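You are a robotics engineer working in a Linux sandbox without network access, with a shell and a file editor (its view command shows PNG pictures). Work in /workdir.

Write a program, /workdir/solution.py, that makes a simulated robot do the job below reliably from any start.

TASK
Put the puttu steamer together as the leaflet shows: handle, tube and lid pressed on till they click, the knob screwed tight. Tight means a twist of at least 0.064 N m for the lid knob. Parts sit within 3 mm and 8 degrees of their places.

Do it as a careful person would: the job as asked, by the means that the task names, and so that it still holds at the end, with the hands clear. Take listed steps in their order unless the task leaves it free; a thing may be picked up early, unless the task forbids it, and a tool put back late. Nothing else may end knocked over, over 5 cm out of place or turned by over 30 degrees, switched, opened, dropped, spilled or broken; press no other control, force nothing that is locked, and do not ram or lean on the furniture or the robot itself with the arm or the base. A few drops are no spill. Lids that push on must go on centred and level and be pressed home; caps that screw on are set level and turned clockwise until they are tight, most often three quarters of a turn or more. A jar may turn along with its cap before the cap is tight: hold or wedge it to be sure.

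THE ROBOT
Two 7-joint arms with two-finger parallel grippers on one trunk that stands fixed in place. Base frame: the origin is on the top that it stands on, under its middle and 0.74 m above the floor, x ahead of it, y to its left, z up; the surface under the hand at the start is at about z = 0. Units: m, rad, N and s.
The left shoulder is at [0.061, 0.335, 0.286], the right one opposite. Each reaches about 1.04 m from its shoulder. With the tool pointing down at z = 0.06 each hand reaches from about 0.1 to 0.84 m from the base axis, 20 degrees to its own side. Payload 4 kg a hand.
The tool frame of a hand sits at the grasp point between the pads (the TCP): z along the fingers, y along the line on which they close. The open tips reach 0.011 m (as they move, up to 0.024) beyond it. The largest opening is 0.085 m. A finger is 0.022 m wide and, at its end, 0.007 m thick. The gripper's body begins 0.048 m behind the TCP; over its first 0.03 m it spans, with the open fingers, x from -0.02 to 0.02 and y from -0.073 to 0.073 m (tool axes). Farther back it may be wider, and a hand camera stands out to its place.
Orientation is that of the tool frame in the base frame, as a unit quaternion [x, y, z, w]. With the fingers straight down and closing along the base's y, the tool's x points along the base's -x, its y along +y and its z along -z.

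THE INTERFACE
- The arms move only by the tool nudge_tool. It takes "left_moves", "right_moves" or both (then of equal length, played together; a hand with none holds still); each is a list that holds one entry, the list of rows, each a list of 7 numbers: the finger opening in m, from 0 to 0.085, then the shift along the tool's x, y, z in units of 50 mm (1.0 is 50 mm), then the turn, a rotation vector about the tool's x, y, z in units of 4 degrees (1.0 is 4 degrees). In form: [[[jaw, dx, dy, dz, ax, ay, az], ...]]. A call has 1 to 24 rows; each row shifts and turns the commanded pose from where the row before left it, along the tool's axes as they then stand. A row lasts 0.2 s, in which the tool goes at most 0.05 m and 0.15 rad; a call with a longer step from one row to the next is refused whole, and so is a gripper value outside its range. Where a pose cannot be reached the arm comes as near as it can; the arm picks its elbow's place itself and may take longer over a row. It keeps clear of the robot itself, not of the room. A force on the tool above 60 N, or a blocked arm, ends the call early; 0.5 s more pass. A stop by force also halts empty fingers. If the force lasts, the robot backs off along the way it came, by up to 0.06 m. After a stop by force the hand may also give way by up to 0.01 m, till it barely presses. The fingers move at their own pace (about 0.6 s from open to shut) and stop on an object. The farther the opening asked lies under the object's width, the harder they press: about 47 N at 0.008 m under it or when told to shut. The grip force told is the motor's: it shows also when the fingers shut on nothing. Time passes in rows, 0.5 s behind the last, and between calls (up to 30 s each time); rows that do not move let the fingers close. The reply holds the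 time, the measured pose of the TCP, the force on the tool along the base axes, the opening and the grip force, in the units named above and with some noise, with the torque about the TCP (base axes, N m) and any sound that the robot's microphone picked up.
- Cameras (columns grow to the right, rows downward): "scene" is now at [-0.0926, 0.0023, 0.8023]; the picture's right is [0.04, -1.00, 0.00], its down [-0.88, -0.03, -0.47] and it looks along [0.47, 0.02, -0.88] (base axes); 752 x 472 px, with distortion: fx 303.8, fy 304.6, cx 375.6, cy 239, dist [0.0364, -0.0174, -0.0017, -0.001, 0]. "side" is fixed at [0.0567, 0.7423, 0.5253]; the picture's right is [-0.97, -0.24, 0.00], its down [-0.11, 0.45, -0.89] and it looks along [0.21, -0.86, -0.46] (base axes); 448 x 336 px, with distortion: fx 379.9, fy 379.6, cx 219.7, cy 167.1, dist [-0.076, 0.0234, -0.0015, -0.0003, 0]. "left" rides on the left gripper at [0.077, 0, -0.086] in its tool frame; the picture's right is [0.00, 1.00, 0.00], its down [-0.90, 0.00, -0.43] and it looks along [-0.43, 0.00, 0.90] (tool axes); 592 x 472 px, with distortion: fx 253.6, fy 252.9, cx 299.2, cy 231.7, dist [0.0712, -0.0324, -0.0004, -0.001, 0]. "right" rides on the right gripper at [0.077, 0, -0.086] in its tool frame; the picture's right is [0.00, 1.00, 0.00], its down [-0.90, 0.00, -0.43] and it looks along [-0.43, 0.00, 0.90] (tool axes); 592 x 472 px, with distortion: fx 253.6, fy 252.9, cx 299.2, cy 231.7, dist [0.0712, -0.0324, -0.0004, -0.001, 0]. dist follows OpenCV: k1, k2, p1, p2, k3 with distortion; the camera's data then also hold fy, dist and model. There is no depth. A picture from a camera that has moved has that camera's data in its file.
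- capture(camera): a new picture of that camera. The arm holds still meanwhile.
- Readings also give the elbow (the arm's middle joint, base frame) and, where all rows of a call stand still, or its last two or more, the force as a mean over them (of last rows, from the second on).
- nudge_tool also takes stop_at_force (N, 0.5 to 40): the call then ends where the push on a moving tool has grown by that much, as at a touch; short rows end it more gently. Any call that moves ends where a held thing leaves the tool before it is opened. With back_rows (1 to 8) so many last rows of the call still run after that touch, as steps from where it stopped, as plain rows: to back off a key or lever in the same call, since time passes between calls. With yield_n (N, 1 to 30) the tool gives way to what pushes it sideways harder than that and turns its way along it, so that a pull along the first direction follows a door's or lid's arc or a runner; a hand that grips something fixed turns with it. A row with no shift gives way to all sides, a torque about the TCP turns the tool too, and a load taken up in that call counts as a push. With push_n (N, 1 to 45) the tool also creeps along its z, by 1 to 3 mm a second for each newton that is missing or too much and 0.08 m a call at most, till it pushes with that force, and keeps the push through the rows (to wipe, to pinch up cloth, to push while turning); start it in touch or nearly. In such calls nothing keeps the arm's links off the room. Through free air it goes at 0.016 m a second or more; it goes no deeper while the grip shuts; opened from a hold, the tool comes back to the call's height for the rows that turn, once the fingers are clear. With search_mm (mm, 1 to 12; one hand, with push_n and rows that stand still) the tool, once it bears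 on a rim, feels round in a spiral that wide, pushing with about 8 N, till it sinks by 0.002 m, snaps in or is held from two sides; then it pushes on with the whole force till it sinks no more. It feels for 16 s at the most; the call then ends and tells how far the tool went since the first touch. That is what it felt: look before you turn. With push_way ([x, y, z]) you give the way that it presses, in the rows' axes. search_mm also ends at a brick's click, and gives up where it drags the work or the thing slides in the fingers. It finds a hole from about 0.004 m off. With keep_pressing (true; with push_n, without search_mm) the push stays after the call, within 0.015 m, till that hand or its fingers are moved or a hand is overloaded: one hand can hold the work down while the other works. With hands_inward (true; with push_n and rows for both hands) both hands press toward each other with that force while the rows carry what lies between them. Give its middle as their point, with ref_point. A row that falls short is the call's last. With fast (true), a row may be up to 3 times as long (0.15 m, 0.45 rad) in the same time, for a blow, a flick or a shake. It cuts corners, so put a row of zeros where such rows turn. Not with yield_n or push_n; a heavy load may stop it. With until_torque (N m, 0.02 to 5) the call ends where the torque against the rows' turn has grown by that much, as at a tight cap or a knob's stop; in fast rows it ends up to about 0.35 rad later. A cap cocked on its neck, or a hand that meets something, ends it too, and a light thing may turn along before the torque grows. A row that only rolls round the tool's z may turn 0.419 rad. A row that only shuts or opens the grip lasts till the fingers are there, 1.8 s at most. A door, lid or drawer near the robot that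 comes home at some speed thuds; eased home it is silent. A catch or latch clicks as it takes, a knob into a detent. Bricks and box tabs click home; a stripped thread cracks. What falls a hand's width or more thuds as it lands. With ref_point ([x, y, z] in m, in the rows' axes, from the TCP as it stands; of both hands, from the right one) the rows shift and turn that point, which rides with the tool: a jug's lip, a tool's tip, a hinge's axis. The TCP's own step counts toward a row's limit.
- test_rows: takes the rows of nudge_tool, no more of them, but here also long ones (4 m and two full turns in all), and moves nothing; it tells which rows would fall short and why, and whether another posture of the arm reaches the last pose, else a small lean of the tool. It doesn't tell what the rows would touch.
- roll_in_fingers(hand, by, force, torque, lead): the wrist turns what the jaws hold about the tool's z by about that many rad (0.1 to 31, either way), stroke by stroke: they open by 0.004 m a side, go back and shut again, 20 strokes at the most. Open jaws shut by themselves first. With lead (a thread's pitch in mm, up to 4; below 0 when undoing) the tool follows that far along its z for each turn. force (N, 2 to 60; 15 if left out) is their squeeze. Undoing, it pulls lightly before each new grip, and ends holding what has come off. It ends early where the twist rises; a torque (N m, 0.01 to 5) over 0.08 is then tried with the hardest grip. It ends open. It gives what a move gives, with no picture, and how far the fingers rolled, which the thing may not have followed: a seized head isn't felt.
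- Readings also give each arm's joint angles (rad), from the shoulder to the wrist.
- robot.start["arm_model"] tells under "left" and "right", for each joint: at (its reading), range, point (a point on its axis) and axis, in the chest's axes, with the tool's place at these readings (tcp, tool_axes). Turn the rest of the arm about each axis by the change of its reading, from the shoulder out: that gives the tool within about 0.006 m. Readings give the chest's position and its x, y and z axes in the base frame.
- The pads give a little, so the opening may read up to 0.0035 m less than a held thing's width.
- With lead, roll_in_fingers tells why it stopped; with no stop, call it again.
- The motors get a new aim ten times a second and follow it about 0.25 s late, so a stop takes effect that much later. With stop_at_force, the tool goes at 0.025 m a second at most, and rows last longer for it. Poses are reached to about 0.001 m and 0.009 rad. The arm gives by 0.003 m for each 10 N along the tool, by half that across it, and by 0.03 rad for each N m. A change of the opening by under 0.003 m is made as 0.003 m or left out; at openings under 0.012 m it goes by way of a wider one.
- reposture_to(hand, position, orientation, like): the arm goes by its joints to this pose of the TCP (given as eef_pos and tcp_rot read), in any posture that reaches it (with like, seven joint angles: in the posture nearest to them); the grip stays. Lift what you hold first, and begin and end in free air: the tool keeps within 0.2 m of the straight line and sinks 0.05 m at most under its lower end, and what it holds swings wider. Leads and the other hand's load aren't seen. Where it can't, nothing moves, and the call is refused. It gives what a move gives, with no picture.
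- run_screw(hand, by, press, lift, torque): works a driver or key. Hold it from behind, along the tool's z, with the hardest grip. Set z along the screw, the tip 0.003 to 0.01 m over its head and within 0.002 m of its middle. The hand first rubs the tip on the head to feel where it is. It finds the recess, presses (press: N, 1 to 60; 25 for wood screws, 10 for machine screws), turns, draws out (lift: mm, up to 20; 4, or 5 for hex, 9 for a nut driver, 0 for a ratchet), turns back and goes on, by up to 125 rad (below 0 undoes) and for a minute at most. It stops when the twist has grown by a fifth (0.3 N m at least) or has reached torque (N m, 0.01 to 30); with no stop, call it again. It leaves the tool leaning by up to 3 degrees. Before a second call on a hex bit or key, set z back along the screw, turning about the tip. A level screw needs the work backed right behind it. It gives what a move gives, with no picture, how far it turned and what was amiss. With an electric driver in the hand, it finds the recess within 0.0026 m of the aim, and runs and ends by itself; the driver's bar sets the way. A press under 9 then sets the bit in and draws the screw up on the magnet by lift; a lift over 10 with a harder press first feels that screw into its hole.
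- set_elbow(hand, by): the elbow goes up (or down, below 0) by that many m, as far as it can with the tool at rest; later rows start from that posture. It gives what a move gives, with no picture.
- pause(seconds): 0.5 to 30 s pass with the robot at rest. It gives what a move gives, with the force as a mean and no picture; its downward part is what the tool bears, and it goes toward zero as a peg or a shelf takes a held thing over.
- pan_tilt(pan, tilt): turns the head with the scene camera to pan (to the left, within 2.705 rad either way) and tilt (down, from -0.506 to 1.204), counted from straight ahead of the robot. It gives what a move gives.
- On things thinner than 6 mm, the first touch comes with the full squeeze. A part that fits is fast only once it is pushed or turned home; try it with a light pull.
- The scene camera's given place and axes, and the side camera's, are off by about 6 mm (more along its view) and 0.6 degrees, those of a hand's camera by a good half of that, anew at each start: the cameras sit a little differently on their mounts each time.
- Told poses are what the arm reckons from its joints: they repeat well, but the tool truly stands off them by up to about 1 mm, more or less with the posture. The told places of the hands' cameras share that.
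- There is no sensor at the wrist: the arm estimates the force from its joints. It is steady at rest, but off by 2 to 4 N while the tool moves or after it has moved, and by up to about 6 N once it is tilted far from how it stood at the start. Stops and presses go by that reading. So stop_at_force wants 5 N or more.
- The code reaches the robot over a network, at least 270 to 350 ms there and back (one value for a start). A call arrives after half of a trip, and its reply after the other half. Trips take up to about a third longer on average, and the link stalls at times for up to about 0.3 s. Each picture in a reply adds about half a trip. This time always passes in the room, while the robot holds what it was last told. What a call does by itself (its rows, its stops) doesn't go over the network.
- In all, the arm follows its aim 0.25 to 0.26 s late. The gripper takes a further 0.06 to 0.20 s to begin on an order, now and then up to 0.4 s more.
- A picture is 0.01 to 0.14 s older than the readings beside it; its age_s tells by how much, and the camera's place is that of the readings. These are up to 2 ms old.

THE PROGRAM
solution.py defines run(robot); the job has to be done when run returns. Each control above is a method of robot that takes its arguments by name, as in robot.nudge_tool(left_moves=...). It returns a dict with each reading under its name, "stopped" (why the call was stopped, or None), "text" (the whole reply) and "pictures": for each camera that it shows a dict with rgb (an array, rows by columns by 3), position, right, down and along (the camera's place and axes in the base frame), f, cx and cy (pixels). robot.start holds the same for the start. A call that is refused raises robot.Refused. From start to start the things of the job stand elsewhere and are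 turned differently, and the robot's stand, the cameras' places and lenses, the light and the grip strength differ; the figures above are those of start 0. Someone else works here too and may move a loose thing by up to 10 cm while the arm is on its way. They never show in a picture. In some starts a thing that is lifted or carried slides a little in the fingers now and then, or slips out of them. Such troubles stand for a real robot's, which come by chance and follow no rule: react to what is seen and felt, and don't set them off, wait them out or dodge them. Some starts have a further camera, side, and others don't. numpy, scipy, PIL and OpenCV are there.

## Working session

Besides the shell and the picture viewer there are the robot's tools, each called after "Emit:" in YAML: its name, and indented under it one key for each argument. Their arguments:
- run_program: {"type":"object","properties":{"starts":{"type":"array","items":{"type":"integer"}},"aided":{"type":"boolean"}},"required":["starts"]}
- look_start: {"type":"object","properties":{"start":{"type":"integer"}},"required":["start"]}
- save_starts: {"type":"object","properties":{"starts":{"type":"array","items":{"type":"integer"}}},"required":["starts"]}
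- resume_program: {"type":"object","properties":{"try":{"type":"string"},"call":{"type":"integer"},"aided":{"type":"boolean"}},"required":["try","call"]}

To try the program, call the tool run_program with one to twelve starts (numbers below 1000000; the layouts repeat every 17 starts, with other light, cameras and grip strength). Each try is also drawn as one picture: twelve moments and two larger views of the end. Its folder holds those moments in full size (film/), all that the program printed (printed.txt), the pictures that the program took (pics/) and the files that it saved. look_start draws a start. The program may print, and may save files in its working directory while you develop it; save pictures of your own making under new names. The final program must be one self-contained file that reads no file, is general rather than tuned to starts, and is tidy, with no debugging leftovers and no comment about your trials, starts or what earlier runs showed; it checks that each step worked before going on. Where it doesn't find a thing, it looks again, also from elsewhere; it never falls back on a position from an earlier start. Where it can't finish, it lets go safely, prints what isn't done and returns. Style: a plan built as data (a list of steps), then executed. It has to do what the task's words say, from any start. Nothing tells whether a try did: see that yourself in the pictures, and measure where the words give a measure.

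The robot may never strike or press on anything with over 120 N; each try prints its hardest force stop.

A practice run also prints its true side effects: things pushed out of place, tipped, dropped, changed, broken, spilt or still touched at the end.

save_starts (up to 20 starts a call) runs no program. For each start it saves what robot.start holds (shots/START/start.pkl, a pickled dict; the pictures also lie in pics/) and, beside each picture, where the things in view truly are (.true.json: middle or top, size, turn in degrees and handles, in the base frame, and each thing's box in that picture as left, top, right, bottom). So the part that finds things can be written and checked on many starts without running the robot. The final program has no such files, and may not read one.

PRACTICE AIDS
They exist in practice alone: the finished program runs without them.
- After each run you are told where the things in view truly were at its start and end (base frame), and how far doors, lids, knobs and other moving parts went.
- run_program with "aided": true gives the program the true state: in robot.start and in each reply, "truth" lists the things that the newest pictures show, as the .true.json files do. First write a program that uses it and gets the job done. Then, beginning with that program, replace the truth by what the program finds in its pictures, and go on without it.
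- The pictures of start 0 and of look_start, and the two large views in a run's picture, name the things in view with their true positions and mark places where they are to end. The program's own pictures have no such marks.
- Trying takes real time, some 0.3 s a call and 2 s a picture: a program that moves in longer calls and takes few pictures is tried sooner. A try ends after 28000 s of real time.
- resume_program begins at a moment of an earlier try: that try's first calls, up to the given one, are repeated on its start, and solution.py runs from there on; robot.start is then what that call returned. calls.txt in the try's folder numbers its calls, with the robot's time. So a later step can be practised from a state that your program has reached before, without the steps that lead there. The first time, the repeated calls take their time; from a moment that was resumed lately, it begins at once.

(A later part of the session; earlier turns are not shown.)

```bash
cd /workdir; cat dev/caltest.py; cat dev/snap.py; ls runs | tail -30; cat src/l_eyes.py
```

```text
"""Survey + calibration offline with fresh mount errors: caltest.py SCALE folder..."""
exec(open('/workdir/dev/snap.py').read())
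scale=float(sys.argv[1]);U=np.r_[[1e3]*3,[1/DEG]*3]
for f in sys.argv[2:]:
    R=Run(f);ks=[k for k,s in enumerate(R.snaps) if s['what']=='measure' and s['extra'][0]=='pot' and len(s['extra'][1][1])==8]
    k=ks[-1] if f!='042_start76' else ks[0];idx=R.snaps[k]['extra'][1][1];est=R.snaps[min(k+3,len(R.snaps)-1)]['mounts']
    j,s,_=R.at(0,False);room=j.room;rng=np.random.default_rng(sum(map(ord,f)))
    sd={'scene':np.array([6,6,10,.6,.6,.6]),'left':np.array([3.3,3.3,6,.35,.35,.35])};sd['right']=sd['left']
    errs={c:twist(rng.normal(0,sd[c])*scale/U) for c in sd}
    def V(i):
        v=R.view(i,j.eyes.mounts)
        if scale: v.told=v.told@est[v.camera]@inverse(errs[v.camera])
        return v
    t0=time.process_time();first=[V(2),V(0),V(1)];measure_table(room,first[0]);j.eyes.update(first,('leaflet','pot','tube'));j.eyes.find_boards(first)
    overview=[V(idx[-1]+1)];views=[V(i) for i in idx];note=''
    if not {'leaflet','pot'}<=set(room.poses):
        note='resurvey';j.eyes.update(overview,('leaflet','pot','tube'));j.eyes.find_boards(overview)
    t=overview[0].truth['pot'];c=np.array(t['centre'])-0.0115*heading(t['yaw']*DEG)
    if 'pot' not in room.poses: print(f,'NO POT');continue
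    e0=(room.poses['pot'][:2,3]-c[:2])*1e3
    ok=j.eyes.adjust(overview,views);T=room.poses['pot']
    pts=np.array([(0.2,0.4,0),(0.45,0.4,0),(0.2,-0.4,0),(0.45,-0.4,0)]);v=overview[0]
    true=R.view(idx[-1]+1,est);se=length(v.onto(true.project(pts),0)-pts).max()*1e3
    d={c:untwist(inverse(errs[c] if scale else est[c])@j.eyes.mounts[c])*U for c in HANDS}
    print(f,ok,note,'e0',e0.round(),'e',((T[:2,3]-c[:2])*1e3).round(1),'yaw%.1f'%(((np.arctan2(T[1,0],T[0,0])/DEG-t['yaw']+180)%360)-180),'scene%.0f'%se,'boards',len(room.boards),
          'hands %.1fmm %.2fdeg'%(max(length(x[:3]) for x in d.values()),max(length(x[3:]) for x in d.values())),'cpu%.0f'%(time.process_time()-t0),flush=True)
"""Rebuild the state of a spied run:  R=Run(folder); j,s,args=R.at(k)"""
exec(open('/workdir/dev/data.py').read())
from PIL import Image
class Run:
    def __init__(R,folder):
        R.folder=folder=glob.glob(f'/workdir/runs/{folder}')[-1];R.__dict__.update(pickle.load(open(folder+'/spy.pkl','rb')))
    def view(R,i,mounts):
        d=R.views[i];rgb=np.array(Image.open(R.file(d)).convert('RGB'))
        v=View(dict(d['picture'],rgb=rgb),d['camera'],d['told'],mounts,np.float64(d['balls']));v.rgb=rgb;v.name=f"{d['n']} {d['camera']}";v.truth=d['truth'];return v
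    def file(R,d):
        if d['n']==0: return f"{R.folder}/pics/000_{d['camera']}.png"
        fs=sorted((int(f.split('/')[-1].split('_')[0]),f) for f in glob.glob(R.folder+'/pics/*.png') if '/000_' not in f)
        f=fs[[r[0] for r in R.replies if r[1]=='capture'].index(d['n'])][1];assert d['camera'] in f;return f
    def at(R,k,pics=True):
        s=R.snaps[k];j=Job.__new__(Job);j.room=r=Room();j.rig=Rig(types.SimpleNamespace(start=R.start),r);j.eyes=Eyes(j.rig);j.hands=Hands(j.rig,j.eyes)
        j.rig.readings.update(s['readings']);r.back,r.right,r.left=s['table'];r.boards=list(s['boards']);j.eyes.mounts.update(s['mounts'])
        for n,T in s['mounted'].items(): r.mount(n,T)
        r.poses=dict(s['poses'])
        for a,l in zip(j.rig.arms,s['loads']): a.load=l and Load(l[0],l[1],Grasp(*l[2]))
        if not pics: return j,s,None
        def un(a):
            if isinstance(a,tuple) and a and isinstance(a[0],str):
                return R.view(a[1],j.eyes.mounts) if a[0]=='view' else [R.view(i,j.eyes.mounts) for i in a[1]] if a[0]=='views' else j.rig.arms[HANDS.index(a[1])]
            return a
        if s['extra']: j.search=Search(r,s['extra'][0],un(s['extra'][1]),s['extra'][2])
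        return j,s,[un(a) for a in s['args']]
def desc(b): return 'None' if b is None else f"s{b.support:.2f} w{b.weakest:.2f} l{b.likeness:.2f} ev{b.evidence:.0f} @{b.centre*1e3} tilt{angle_between(b.T[:3,2],Z)/DEG:.1f}"
037_start57
037_start58
037_start61
037_start63
037_start64
037_start68
038_start68
039_start51
039_start68
040_start36
040_start39
040_start55
040_start64
041_start69
041_start70
041_start71
041_start72
041_start73
041_start74
041_start75
041_start76
041_start77
041_start78
041_start79
041_start80
042_start70
042_start72
042_start73
042_start74
042_start76


# ---------------------------------------------------------------- keeping track of the things

class Eyes(Cameras):
    """Finds the things and keeps the room's poses true to the pictures."""

    def update(self, views, names, near=None):
        """Find these things anew, the known ones only where they lie near a place and show in a view."""
        room = self.room
        for name in names:
            if name in room.mounted or any(arm.load and arm.load.name == name for arm in self.rig.arms):
                continue
            place = room.centre(name) if name in room.poses else None
            if place is not None and (near is not None and length(place - near) > 0.2
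                                      or not any(view.shows(place[None])[0] for view in views)):
                continue
            search = Search(room, name, views)
            find = search.find if near is None or name in STANDING else search.measure
            for body in map(find, [None] if place is None else [place, None]):
                if body and body.likely:
                    room.poses[name] = body.T
                    break

    def find_boards(self, views):
        self.room.boards = []
        while len(self.room.boards) < 4 and (body := Search(self.room, "board", views).find()) and body.likeness > 0.4:
            self.room.boards.append(body.T)

    def calibrate(self):
        """Learn how the cameras truly sit on their mounts, from views of the pot from all sides."""
        views = []
        for arm in self.rig.arms:
            own, target = [], self.room.poses["pot"][:3, 3] + 0.08 * Z
            for _ in range(4):
                own.append(self.look(target, 0.2, (15, 35, 50), unlike(own, target, roll=1.2), "pot", arm))
            views += own
        overview = self.glance()
        if not self.adjust(overview, views):
            self.mounts.update({camera: np.eye(4) for camera in self.mounts})
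            self.room.poses.pop("pot")
            raise Trouble("the views of the pot do not agree")
        return overview + views

    def adjust(self, overview, views):
        """Fit the cameras' mounts to the pot and the boards; tells whether the hands' views then agree on the pot."""
        room, others = self.room, self.room.solids(but=("pot",))
        for reaches in ((12, 10, 8, 6, 5, 4, 3, 2, 2), (6, 5, 4, 3, 2, 2)):
            pot = Search(room, "pot", views).measure(room.centre("pot"))
            if pot is None:
                return False
            room.poses["pot"] = pot.T
            self.line_up(overview[0])
            self.find_boards(overview)
            boards = [Body(SHAPES["board"], T, UPRIGHT) for T in room.boards]
            fit([pot, *boards], overview + views, others, reaches, calibrate=True)
            room.poses["pot"] = pot.T
        fit([pot], views, others, (2,))
        return pot.plain

    def line_up(self, view):
        """Turn the mount of this view's camera so that the pot shows where it is known to stand."""
        seen = Search(self.room, "pot", [view]).find(self.room.centre("pot"), 0.05)
        if seen and seen.likely:
            shown, known = (apply(inverse(view.pose) @ T, 0.08 * Z) for T in (seen.T, self.room.poses["pot"]))
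            self.mounts[view.camera] = self.mounts[view.camera] @ pose(R=swing(shown, known))

    def study(self, name, place):
        """Look at a place from two sides; the views, if they plainly show the thing there or close by."""
        room, shape = self.room, self.room.shape(name)
        lead, taken, views, distance = place, [], [], 0.15 + shape.radius
        for _ in range(5):
            taken.append(self.look(place, distance, (10, 25, 40), unlike(views, place), name))
            views.append(taken[-1])
            body = Search(room, name, views).measure(place, aloft=place[2] > max(0.06, shape.centre[2] + 0.015))
            if not (body and body.plain):
                views = views[-1:]
                body = Search(room, name, views).measure()
                if not (body and body.likely):
                    break
            place, room.poses[name] = body.centre, body.T
            close = sum(length(view.eye - place) < 1.7 * distance for view in views)
            if close > (1 if body.sure and body.lead > 10 else 2):
                if self.mistaken(name, place, views, body.evidence):
                    return None
                room.poses[name] = body.T
                return views
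        self.mistaken(name, lead, taken[:2], 0)
        return None

    def mistaken(self, name, place, views, evidence):
        """Forget a part, and tell whether a like one fits its place with more evidence; that one is noted there."""
        room = self.room
        if name == "pot":
            return False
        room.poses.pop(name, None)
        for other in SEATS:
            if other not in (name, *room.mounted) and rivals(name, other) and (
                    abs(SHAPES[other].radius - SHAPES[name].radius) < 16 * MM):
                rival = Search(room, other, views).measure(place)
                if rival and length(rival.centre - place) < 0.018 and rival.evidence > evidence:
                    room.poses[other] = rival.T
                    return True
        return False

    def leads(self, name):
        """Places where a thing may be, each from a wider search than the one before."""
        room, tried = self.room, []
        last = room.centre(name) if name in room.poses else None
        if last is not None:
            yield last
        if name in SEATS and "pot" in room.poses and (last is None or length((last - room.poses["pot"][:3, 3])[:2]) < 0.02):
            self.inspect(name)
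            if name in room.poses or name in room.mounted:
                yield room.centre(name) if name in room.poses else None
        for gather in (self.glance, self.roam):
            room.poses.pop(name, None)
            views = gather()
            for _ in range(3):
                if body := Search(room, name, views, tried).find():
                    tried.append(body.centre)
                    yield body.centre

    def locate(self, name):
        """Measure closely where a thing is, and its neighbours; the views that did it."""
        for place in self.leads(name):
            if name in self.room.mounted:
                return []
            if views := self.study(name, place):
                if name != "pot" and not self.room.mount_if_on(name, self.room.poses[name]):
                    self.update(views, [other for other in THINGS[1:] if other != name], place)
                return views
        for other in SEATS:  # a part noted in a wrong place may be what hides it
            self.room.poses.pop(other, None)
        self.update(self.glance(), [tall for tall in ("tube", "sleeve") if tall != name])
        raise Trouble(f"the {name} is nowhere to be seen")

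    def stirs(self, name, before):
        """Whether a thing moves by itself: whether its part of the scene camera's view changes more than the table."""
        table = before.within(*self.room.bounds) * before.unmasked > 0.5
        thing = before.cover(SHAPES[name], self.room.poses[name]) > 0
        for view in self.snap(*["scene"] * 3) if thing.any() else ():
            change = np.log((view.image.mean(2) + 8) / (before.image.mean(2) + 8))
            change = abs(cv2.GaussianBlur(change - np.median(change), (0, 0), 0.8))
            if np.percentile(change[thing], 97) > 2.5 * np.percentile(change[table], 97):
                return True
        return False

    def spot(self, name, view, within=0.04):
        """Find a thing by one view alone, close to where it was."""
        place = self.room.centre(name)
        body = Search(self.room, name, [view]).measure(place)
        if not (body and body.plain and length(body.centre - place) < within):
            raise Trouble(f"the {name} is not where it was")
        self.room.note(name, body.T)

    def steamer(self, views, spread, others=()):
        """The steamer where it was, free to shift only in those directions that these views tell well."""
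        body = Body(self.room.steamer, self.room.poses["pot"])
        rays = [unit(body.centre - view.eye)[:2] for view in views if len(body.edges(view, others).points) > 60]
        told, ways = np.linalg.eigh(sum((np.eye(2) - np.outer(ray, ray) for ray in rays), np.zeros((2, 2))))
        body.axes = frame(Z, np.r_[ways[:, 0], 0])
        body.spread = np.r_[np.where(told > 0.35, spread[:2], 0.03 * MM), spread[2:]]
        return body

    def confirm(self, name, views):
        """Check that a thing still is where it was, in the last of these views too, and measure it with them all."""
        room = self.room
        body = self.steamer(views, UNMOVED) if name == "pot" else Body(SHAPES[name], room.poses[name])
        fit([body], views, room.solids(but=(name,)))
        if not (body.steady if name == "pot" else body.plain):
            raise Trouble(f"the {name} is not where it was")
        room.note(name, body.T)

    def watch_seat(self, arm):
        """Bring the other hand's camera to see the held part and its seat from the side, and measure both."""
        name, views = arm.load.name, self.snap(arm.hand)
        mouth = self.room.seat(name, SEATS[name].entry + 0.01)

        def slantwise(cameras):
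            x, y, _ = apply(inverse(mouth), cameras[:, :3, 3]).T
            return 10 * abs(np.arctan2(abs(y), x) - 40 * DEG)

        wish = slantwise if name == "handle" else unlike(views, mouth[:3, 3], 70 * DEG)
        self.gauge(arm, views + [self.look(mouth[:3, 3], 0.18, (55, 70, 80), wish, "pot", arm.other)])

    def gauge(self, arm, views, steamer=True):
        """Measure how the part sits in this arm's fingers, and with it the steamer."""
        room, name, tool = self.room, arm.load.name, arm.tool
        pot = [self.steamer(views, UNMOVED, [(SHAPES[name], arm.held)])] if steamer else []
        others = room.solids(but=("pot",) if steamer else ())
        pads = pose((fingertip(arm.width) - 8 * MM) * Z)
        planned = inverse(arm.load.grasp.tool @ pads)
        slid = untwist(inverse(pads) @ arm.load.place @ inverse(planned)) * (1, 0, 1, 0, 1, 0)

        def guess(slide):
            return Body(SHAPES[name], tool @ pads @ twist(slid + slide) @ planned, GRIPPED, tool[:3, :3])

        part = guess(np.zeros(6))
        fit([part, *pot], views, others)
        for good, pivots in (("sure", (-0.2, 0, 0.2)), ("plain", (-1.0, -0.7, -0.45, 0.45, 0.7, 1.0))):
            if not getattr(part, good):
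                slides = itertools.product((-5 * MM, 0, 5 * MM), [0], (-4 * MM, 0, 4 * MM, 8 * MM), [0], pivots, [0])
                part = best_fit([part, *(guess(np.array(slide)) for slide in slides)], views, room.solids())
                fit([part, *pot], views, others)
        if not all(body.steady for body in (part, *pot)):
            raise Trouble(f"the {name} or the steamer is not where it was")
        arm.load = arm.load._replace(place=inverse(tool) @ part.T)
        room.poses.update(("pot", body.T) for body in pot)

    def inspect(self, name, views=()):
        """Count a part to the steamer only if views show it on its way home; tells whether they do."""
        if views and self.examine(name, views):
            return True
        target, views = self.room.seat(name, SEATS[name].entry)[:3, 3], []
        for _ in range(2):
            views.append(self.look(target, 0.2, (40, 55, 70), unlike(views, target, 60 * DEG), "pot"))
        if not self.examine(name, views) and name not in self.room.poses:
            body = Search(self.room, name, views).measure(target, aloft=True)
            if body and body.plain:
                self.room.poses[name] = body.T
        return name in self.room.mounted

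    def examine(self, name, views):
        room, seat = self.room, SEATS[name]
        room.mount(name, None)
        others, trials = room.solids(but=("pot",)), []
        for height in (None, *np.linspace(seat.home, seat.entry, min(5, 2 + int((seat.entry - seat.home) / 0.007)))):
            part = [] if height is None else [Body(SHAPES[name], room.seat(name, height))]
            trials.append([self.steamer(views, UPRIGHT, [(SHAPES[name], room.seat(name, seat.home))]), *part])
            fit(trials[-1], views, others)
        steamer, *found = max(trials, key=lambda bodies: sum(body.evidence for body in bodies))
        if steamer.steady:
            room.poses["pot"] = steamer.T
        for part in found:
            tell_from_neck(name, part, views, room)
            if not (part.steady and room.mount_if_on(name, part.T)) and part.plain:
                room.poses[name] = part.T
        return name in room.mounted
```

```bash
cd /workdir; for d in runs/*/; do [ -f $d/spy.pkl ] && echo -n "$(basename $d):$(ls $d/pics 2>/dev/null | wc -l) "; done; echo; df -h . | tail -1
```

```text
026_start0:0 027_start0:0 027_start3:0 028_start0:0 028_start2:0 029_start1:0 029_start2:0 030_start1:0 030_start17:0 031_start34:0 031_start4:0 032_start19:0 032_start22:0 032_start25:0 032_start26:0 032_start28:0 032_start31:0 032_start33:0 032_start40:0 033_start20:0 033_start24:0 033_start27:0 033_start29:0 033_start30:0 033_start32:0 033_start42:0 033_start48:0 034_start35:0 034_start36:0 034_start38:0 034_start39:0 034_start43:0 034_start45:0 034_start50:0 034_start51:0 035_start17:82 036_start17:140 037_start54:244 037_start55:264 037_start57:278 037_start58:246 037_start61:292 037_start63:256 037_start64:258 037_start68:214 038_start68:202 039_start51:124 039_start68:118 040_start36:130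 040_start39:130 040_start55:124 040_start64:130 042_start70:70 042_start72:110 042_start73:86 042_start74:68 042_start76:60 
/dev/vda        252G  3.5G   78G   5% /
```

```bash
cd /workdir; cat src/m_hands.py src/k_look.py
```

```text
# ---------------------------------------------------------------- taking, passing and setting down

Grasp = namedtuple("Grasp", "cost tool width opening")
Target = namedtuple("Target", "poses lift")

SPINS = np.array([turn(Z, angle) for angle in np.arange(24) * 15 * DEG])


def spins(name):
    """The turns about a thing's own axis that make no difference to it."""
    return SPINS[:1] if name in ("handle", "shaft") else SPINS


@functools.cache
def grasps(name):
    """The ways to hold a thing, with the tool's pose in the thing's axes, the most wanted first."""
    found = []
    for pinch in PINCHES[name]:
        width, opening = pinch.width * MM, pinch.opening * MM
        for lean, side in itertools.product(pinch.leans, (1, -1)):
            way = rotation(pinch.closing * lean * DEG) @ pinch.way
            tool = pose(np.array(pinch.point) * MM - way * (fingertip(width) - pinch.bite * MM),
                        frame(way, side * np.cross(pinch.closing, way)))
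            if way[2] < -0.5:
                lowest = apply(tool, hand_balls(width)[:, :3])[:, 2].min()
                tool = shifted(tool, max(0, 2.3 * MM - lowest) * Z)
            balls = carried(tool[None], hand_balls(opening))[0]
            if name not in SHAPES or (SHAPES[name].distance(balls[:, :3]) - balls[:, 3]).min() > 1.5 * MM:
                found.append(Grasp(pinch.cost + min(abs(lean - pinch.leans[0]), 90) / 25 + 0.4 * tool[2, 0],
                                   tool, width, opening))
    return sorted(found, key=lambda grasp: grasp.cost)


def cheapest(options):
    return min(options, key=lambda option: option.cost, default=None)


class Hands:
    """Picks parts up, passes them from hand to hand and sets them down."""

    def __init__(self, rig, eyes):
        self.rig, self.room, self.eyes, self.arms = rig, rig.room, eyes, rig.arms

    def go(self, options):
        """Travel to the start of the first of these options that can be reached."""
        for option in options[:3]:
            if option.arm.travel(option.q, option.stages):
                return option
        raise Trouble("an arm finds no way")

    def leaves(self, arm, grasp, target, since=None):
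        """The ways to bring a part in this grasp to its target and let go."""
        return arm.options(grasp, target.poses @ grasp.tool, pose(target.lift * Z), leaving=True, since=since)

    def choose(self, name, target):
        """The best way to take a part: to its target, else to the other hand, else only to a better spot."""
        direct, spare = [], []
        for grasp in grasps(name):
            if direct and grasp.cost + 2.5 > cheapest(direct).cost:
                break
            for arm in (arm for arm in self.arms if arm.claim is None):
                tools = self.room.poses[name] @ spins(name) @ grasp.tool
                for take in arm.options(grasp, tools, pose(0.08 * Z), (name,))[:1]:
                    leave = cheapest(self.leaves(arm, grasp, target, take.q))
                    if leave:
                        direct.append(take._replace(cost=take.cost + leave.cost - grasp.cost))
                    else:
                        spare.append(take)
        passable = (take for take in sorted(spare, key=lambda take: take.cost)
                    if any(self.partners(take.arm.other, name, take.grasp, target)))
        if take := cheapest(direct) or next(passable, None) or cheapest(spare):
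            return take
        raise Crowded(f"no hand can get at the {name}")

    def fetch(self, name, target, views):
        """Pick a part up; the arm that holds it."""
        take = self.choose(name, target)
        arm, grasp = take.arm, take.grasp._replace(tool=inverse(self.room.poses[name]) @ take.stages[2])
        arm.grip(grasp.opening)
        self.go([take])
        arm.move(take.stages[1])
        if views:
            self.eyes.confirm(name, views + self.eyes.snap(arm.hand))
        else:
            self.eyes.spot(name, *self.eyes.snap(arm.hand), within=0.015)
        self.close_on(arm, grasp, self.room.poses[name])
        T = self.room.poses.pop(name)
        arm.load = Load(name, inverse(arm.tool) @ T, grasp, T[:3, :3])
        arm.move(shifted(arm.aimed, 0.03 * Z), 0.006)
        arm.withdraw()
        return arm

    def close_on(self, arm, grasp, T):
        """Bring the open fingers round a thing at this pose and shut them on it."""
        tool = T @ grasp.tool
        arm.place(backed(tool, 0.022))
        if arm.feel(tool, 0.004, 9) and gap(arm.tool, tool)[0] > 2.5 * MM:
            raise Trouble("the fingers met something on their way")
        arm.grip(0)
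        if abs(arm.width - grasp.width) > 4 * MM:
            arm.grip(grasp.opening)
            raise Trouble("the fingers did not close on the thing as planned")

    def partners(self, taker, name, held, target):
        """The grasps with which an arm can take a part out of the other hand and bring it to its target."""
        giving = np.vstack([*carried(np.array([backed(held.tool, d) for d in (0, 0.02)]), hand_balls(held.opening)),
                            carried(held.tool[None], hand_balls(held.width))[0]])
        for grasp in grasps(name):
            tools = spins(name) @ grasp.tool
            room = np.min([apart(carried(backed(tools, back), hand_balls(opening)), giving).min(1) for back, opening in
                           ((0, grasp.width), (0, grasp.opening), (0.02, grasp.opening))], 0)
            if room.max() > 2 * MM and self.leaves(taker, grasp, target):
                for k in np.argsort(-room)[:2]:
                    if room[k] > 2 * MM:
                        yield grasp._replace(tool=tools[k])

    def meeting(self, giver, grasp):
        """A posture for each arm in which the other hand faces the held part with this grasp, or None."""
        taker, fixed, opened = giver.other, self.rig.fixed, hand_balls(grasp.opening)
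        places = np.array(list(itertools.product((0.28, 0.36, 0.44), (-0.15, 0, 0.15), (0.14, 0.22, 0.3, 0.38))))
        turns = frame(directions((90, 115, 140), 12)[:, None], directions((20, 70, 110, 160), 3)).reshape(-1, 3, 3)
        mine = pose(places[:, None], turns).reshape(-1, 4, 4)
        theirs = mine @ giver.load.place @ grasp.tool
        cost = 4 * mine[:, 2, 3] + sum(angle_between(tools[:, :3, 2], (0.3, -arm.side, -0.3)) ** 2
                                       for arm, tools in ((giver, mine), (taker, theirs)))
        for group in np.array_split(np.argsort(cost)[:3000], 10):
            group = group[giver.hand_room(backed(mine[group], 0.03), giver.bulk(), fixed) > ROOMY]
            group = group[giver.hand_room(mine[group], giver.bulk(), fixed) > ROOMY]
            group = group[taker.hand_room(backed(theirs[group], 0.07), opened, fixed) > ROOMY]
            giving = giver.reach(mine[group], [backed(mine[group], 0.05)], fixed)
            taking = taker.reach(backed(theirs[group], 0.07), [theirs[group]], fixed)
            total = giving.cost + taking.cost + cost[group]
            for k in np.argsort(total)[:np.isfinite(total).sum()]:
                links = taker.sweep(taking.q[k], [theirs[group[k]]], opened[-20:])
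                if apart(links, giver.balls(giving.q[k])).min() > ROOMY:
                    return giving.q[k], taking.q[k]
        return None

    def hand_over(self, giver, target):
        """Pass the held part to the other hand, which holds it in a better way; that hand's arm."""
        taker, name, held = giver.other, giver.load.name, giver.grasp
        plans = ((grasp, self.meeting(giver, grasp)) for grasp in self.partners(taker, name, held, target))
        grasp, postures = next((plan for plan in itertools.islice(plans, 6) if plan[1]), (None, None))
        if grasp is None or not giver.travel(postures[0]):
            raise Misheld(f"the hands cannot meet to pass the {name}")
        giver.claim = giver.balls()
        taker.grip(grasp.opening)
        if not taker.travel(postures[1]):
            raise Misheld(f"the hands cannot meet to pass the {name}")
        self.eyes.gauge(giver, self.eyes.snap(*HANDS), steamer=False)
        taker.move(backed(giver.held @ grasp.tool, 0.04))
        self.eyes.gauge(giver, self.eyes.snap(*HANDS), steamer=False)
        self.close_on(taker, grasp, giver.held)
        taker.load = Load(name, inverse(taker.tool) @ giver.held, grasp)
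        giver.release(held.opening)
        giver.withdraw()
        return taker

    def bring(self, arm, target):
        """Carry the held part to above its target; the option by which it goes on."""
        for _ in range(2):
            if options := self.leaves(arm, arm.grasp, target):
                return self.go(options)
            arm = self.hand_over(arm, target)
        raise Misheld(f"the {arm.load.name} cannot be brought to its place")

    def free_spot(self, name, side, lay=np.eye(3)):
        """A target where a part can lie in this way on the bare table, away from everything and on this side."""
        places = np.array(list(itertools.product(np.arange(0.25, 0.5, 0.02), np.arange(-0.5, 0.5, 0.02), [0])))
        room = np.min([shape.distance(apply(inverse(T), places + 5 * MM * Z)) - (0.07 if other != "board" else 0)
                       for other, shape, T in self.room.things(but=(name,))], 0)
        room = np.minimum(room, np.minimum(places[:, 1] - self.room.right, self.room.left - places[:, 1]) - 0.08)
        merit = np.minimum(room, 0.06) - 0.05 * length(places - (0.4, 0.42 * side, 0))
        under = np.r_[(lay @ SHAPES[name].centre)[:2], (SHAPES[name].points @ lay[2]).min()]
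        return Target(pose(places[merit.argmax()] + 7 * MM * Z) @ SPINS @ pose(-under, lay), 0.08)

    def set_down(self, arm, target):
        """Stand the held part on the table and let go."""
        option = self.bring(arm, target)
        arm, name = option.arm, option.arm.load.name
        arm.place(shifted(option.stages[1], 0.006 * Z))
        arm.feel(shifted(option.stages[1], -0.016 * Z))
        self.room.poses[name] = arm.held
        arm.release(option.grasp.opening)
        arm.withdraw()

    def put_aside(self, arm):
        """Set the held part down on a free spot: upright if this hand can do that, else as it lay."""
        targets = [self.free_spot(arm.load.name, side, lay)
                   for lay in (np.eye(3), arm.load.lay) for side in (arm.side, 0, -arm.side)]
        self.set_down(arm, next((target for target in targets if self.leaves(arm, arm.grasp, target)), targets[0]))


# ---------------------------------------------------------------- going to look

def directions(tilts, count):
    """Unit vectors at these angles from the vertical (in degrees), all round."""
    return np.array([np.cos(tilt * DEG) * Z + np.sin(tilt * DEG) * heading(2 * np.pi * k / count)
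                     for tilt in tilts for k in range(count if tilt else 1)])


def unlike(views, target, angle=45 * DEG, roll=0):
    """A wish for a camera that sees the target from another side than these views do, and rolled against them."""
    def wish(cameras):
        if not views:
            return 0
        aside = np.min([angle_between(cameras[:, :3, 3] - target, view.eye - target) for view in views], 0)
        rolled = np.min([angle_between(cameras[:, 2, :3], view.pose[2, :3]) for view in views], 0)
        return 8 * np.clip(angle - aside, 0, None) + 3 * np.clip(roll - rolled, 0, None)
    return wish


class Cameras:
    """Takes pictures, and brings a hand's camera to where it sees a thing well."""

    def __init__(self, rig):
        self.rig, self.room = rig, rig.room
        self.mounts = {camera: np.eye(4) for camera in ("scene", *HANDS)}

    def snap(self, *cameras):
        self.rig.call("pause", seconds=0.5)
        return [self.view(self.rig.robot.capture(camera=camera)["pictures"][camera], camera) for camera in cameras]

    def view(self, picture, camera):
        told = (self.rig.arms[HANDS.index(camera)].tool @ LENS if camera in HANDS
                else pose(picture["position"], frame(picture["along"], picture["right"])))
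        fixed = self.rig.fixed
        balls = np.vstack([fixed[fixed[:, 2] < 0.4], *(arm.balls(bulk=arm.bulk(False)) for arm in self.rig.arms)])
        return View(picture, camera, told, self.mounts, balls)

    def look(self, target, distance, tilts, wish=None, name=None, arm=None):
        """A picture of the target from about this distance, by the nearest free hand; wish rates camera poses."""
        free = [arm for arm in self.rig.arms if arm.load is None and arm.claim is None]
        for arm in [arm] if arm else sorted(free, key=lambda arm: length(arm.chain.shoulder - target)):
            if self.aim(arm, target, distance, tilts, wish, name):
                if arm.other.claim is None and self.hidden(target, apply(arm.tool, LENS[:3, 3]), arm.other.balls(), name):
                    arm.other.park()
                return self.snap(arm.hand)[0]
        raise Trouble("no camera can get a view")

    def aim(self, arm, target, distance, tilts, wish, name):
        obstacles, rolls = arm.obstacles(), heading(np.arange(12) * 30 * DEG + 0.1)
        eyes = target + np.vstack([directions(tilts, 12) * d for d in distance * np.array([1, 1.25, 1.6])])
        cameras = pose(eyes[:, None], frame(target - eyes[:, None], rolls)).reshape(-1, 4, 4)
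        cost = [3 * length(eye - target) / distance + 6 * self.hidden(target, eye, obstacles, name) for eye in eyes]
        cost = np.repeat(cost, len(rolls)) + (wish(cameras) if wish else 0)
        tools = cameras @ inverse(LENS)
        for group in np.array_split(np.argsort(cost, kind="stable"), 1 + len(cost) // 300):
            group = group[arm.hand_room(tools[group], arm.bulk(), obstacles) > ROOMY + 2 * MM]
            reach = arm.reach(tools[group], obstacles=obstacles)
            best = np.argsort(reach.cost + cost[group])[:min(3, np.isfinite(reach.cost).sum())]
            if any(arm.travel(reach.q[k]) for k in best):
                return True
        return False

    def hidden(self, target, eye, balls, name):
        """The share of the target's surroundings that the robot or other things hide from the eye."""
        points = target + 15 * MM * np.array([0 * X, X, -X, Y, -Y])
        covered = screened(points, eye, balls)
        for _, shape, T in self.room.things(but=(name, "board")):
            covered |= shape.hides(apply(inverse(T), points), apply(inverse(T), eye))
        return covered.mean()

    def glance(self):
        """The scene camera's view with the arms out of the way."""
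        for arm in self.rig.arms:
            arm.park()
        return self.snap("scene")

    def roam(self):
        """Views of the whole table from the hands' cameras."""
        views = []
        for arm, (x, y) in itertools.product(self.rig.arms, ((0.15, 0.12), (0.45, 0.15), (0.45, 0.48), (0.15, 0.45))):
            with contextlib.suppress(Trouble):
                views.append(self.look(np.array([x, y * arm.side, 0]), 0.36, (0, 15, 30), arm=arm))
        return views
```

```bash
cd /workdir; export OMP_NUM_THREADS=1 OPENBLAS_NUM_THREADS=1; (python dev/caltest.py 2 037_start54 037_start55 037_start57 037_start58 037_start61 037_start63 037_start64 > /tmp/cal2.txt 2>&1 &) ; (python dev/caltest.py 2 037_start68 040_start36 040_start39 042_start70 042_start72 042_start73 042_start74 042_start76 > /tmp/cal2b.txt 2>&1 &); cat runs/041_start73/printed.txt; cat runs/041_start72/printed.txt; cat runs/041_start74/printed.txt; ls runs/041_start73/pics | grep png | tr '\n' ' '
```

```text
press the handle on till it clicks: the handle has not clicked
press the handle on till it clicks: no hand can get at the handle
press the handle on till it clicks: the handle left the fingers
press the handle on till it clicks: an arm finds no way
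press the handle on till it clicks: an arm finds no way
press the handle on till it clicks: an arm finds no way
set the gasket on the neck: the ring did not stay on
set the tube over the neck: the tube left the fingers
The steamer is put together.
press the handle on till it clicks: the handle is not home
press the handle on till it clicks: no hand can get at the handle
set the knob on its stud: an arm finds no way
The steamer is put together.
keep the tube from rolling away: the tube left the fingers
press the handle on till it clicks: the handle has not clicked
set the tube over the neck: the tube left the fingers
The steamer is put together.
000_left.png 000_right.png 000_scene.png 000_side.png 003_scene.png 006_scene.png 007_scene.png 008_scene.png 016_left.png 022_left.png 029_left.png 033_left.png 043_right.png 050_right.png 058_right.png 063_right.png 070_scene.png 078_left.png 088_left.png 092_left.png 099_right.png 1011_left.png 1015_left.png 104_right.png 117_left.png 133_left.png 134_right.png 138_left.png 139_right.png 155_right.png 159_left.png 162_left.png 163_right.png 170_left.png 171_right.png 176_left.png 177_right.png 185_right.png 196_left.png 219_left.png 227_left.png 230_left.png 233_left.png 240_left.png 250_left.png 260_left.png 266_left.png 269_left.png 272_left.png 276_left.png 280_left.png 289_right.png 300_left.png 319_left.png 324_left.png 327_left.png 330_left.png 334_scene.png 338_left.png 342_left.png 348_left.png 363_left.png 364_right.png 367_left.png 368_right.png 380_right.png 384_left.png 387_left.png 388_right.png 392_left.png 393_right.png 400_left.png 401_right.png 408_left.png 411_left.png 417_left.png 420_left.png 428_left.png 432_left.png 443_left.png 454_right.png 479_left.png 483_left.png 486_left.png 491_left.png 500_right.png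 509_right.png 515_left.png 518_left.png 519_right.png 523_left.png 524_right.png 528_left.png 529_right.png 536_left.png 541_left.png 544_left.png 547_left.png 550_left.png 553_left.png 562_right.png 571_right.png 575_left.png 578_left.png 579_right.png 583_left.png 584_right.png 588_left.png 589_right.png 596_right.png 610_left.png 613_left.png 618_left.png 625_left.png 636_right.png 645_right.png 650_left.png 653_left.png 654_right.png 658_left.png 659_right.png 667_left.png 668_right.png 671_left.png 674_left.png 680_left.png 692_left.png 695_left.png 698_left.png 702_left.png 707_scene.png 711_left.png 714_left.png 721_left.png 733_left.png 737_right.png 740_left.png 741_right.png 746_left.png 747_right.png 758_left.png 759_right.png 763_right.png 766_right.png 771_right.png 784_right.png 792_left.png 795_left.png 796_right.png 800_left.png 801_right.png 809_left.png 810_right.png 814_right.png 818_right.png 824_right.png 835_right.png 838_left.png 841_left.png 842_right.png 846_left.png 847_right.png 856_left.png 857_right.png 861_right.png 864_right.png 869_right.png 881_right.png 890_left.png 893_left.png 894_right.png 898_left.png 899_right.png 903_left.png 904_right.png 912_left.png 920_right.png 
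```

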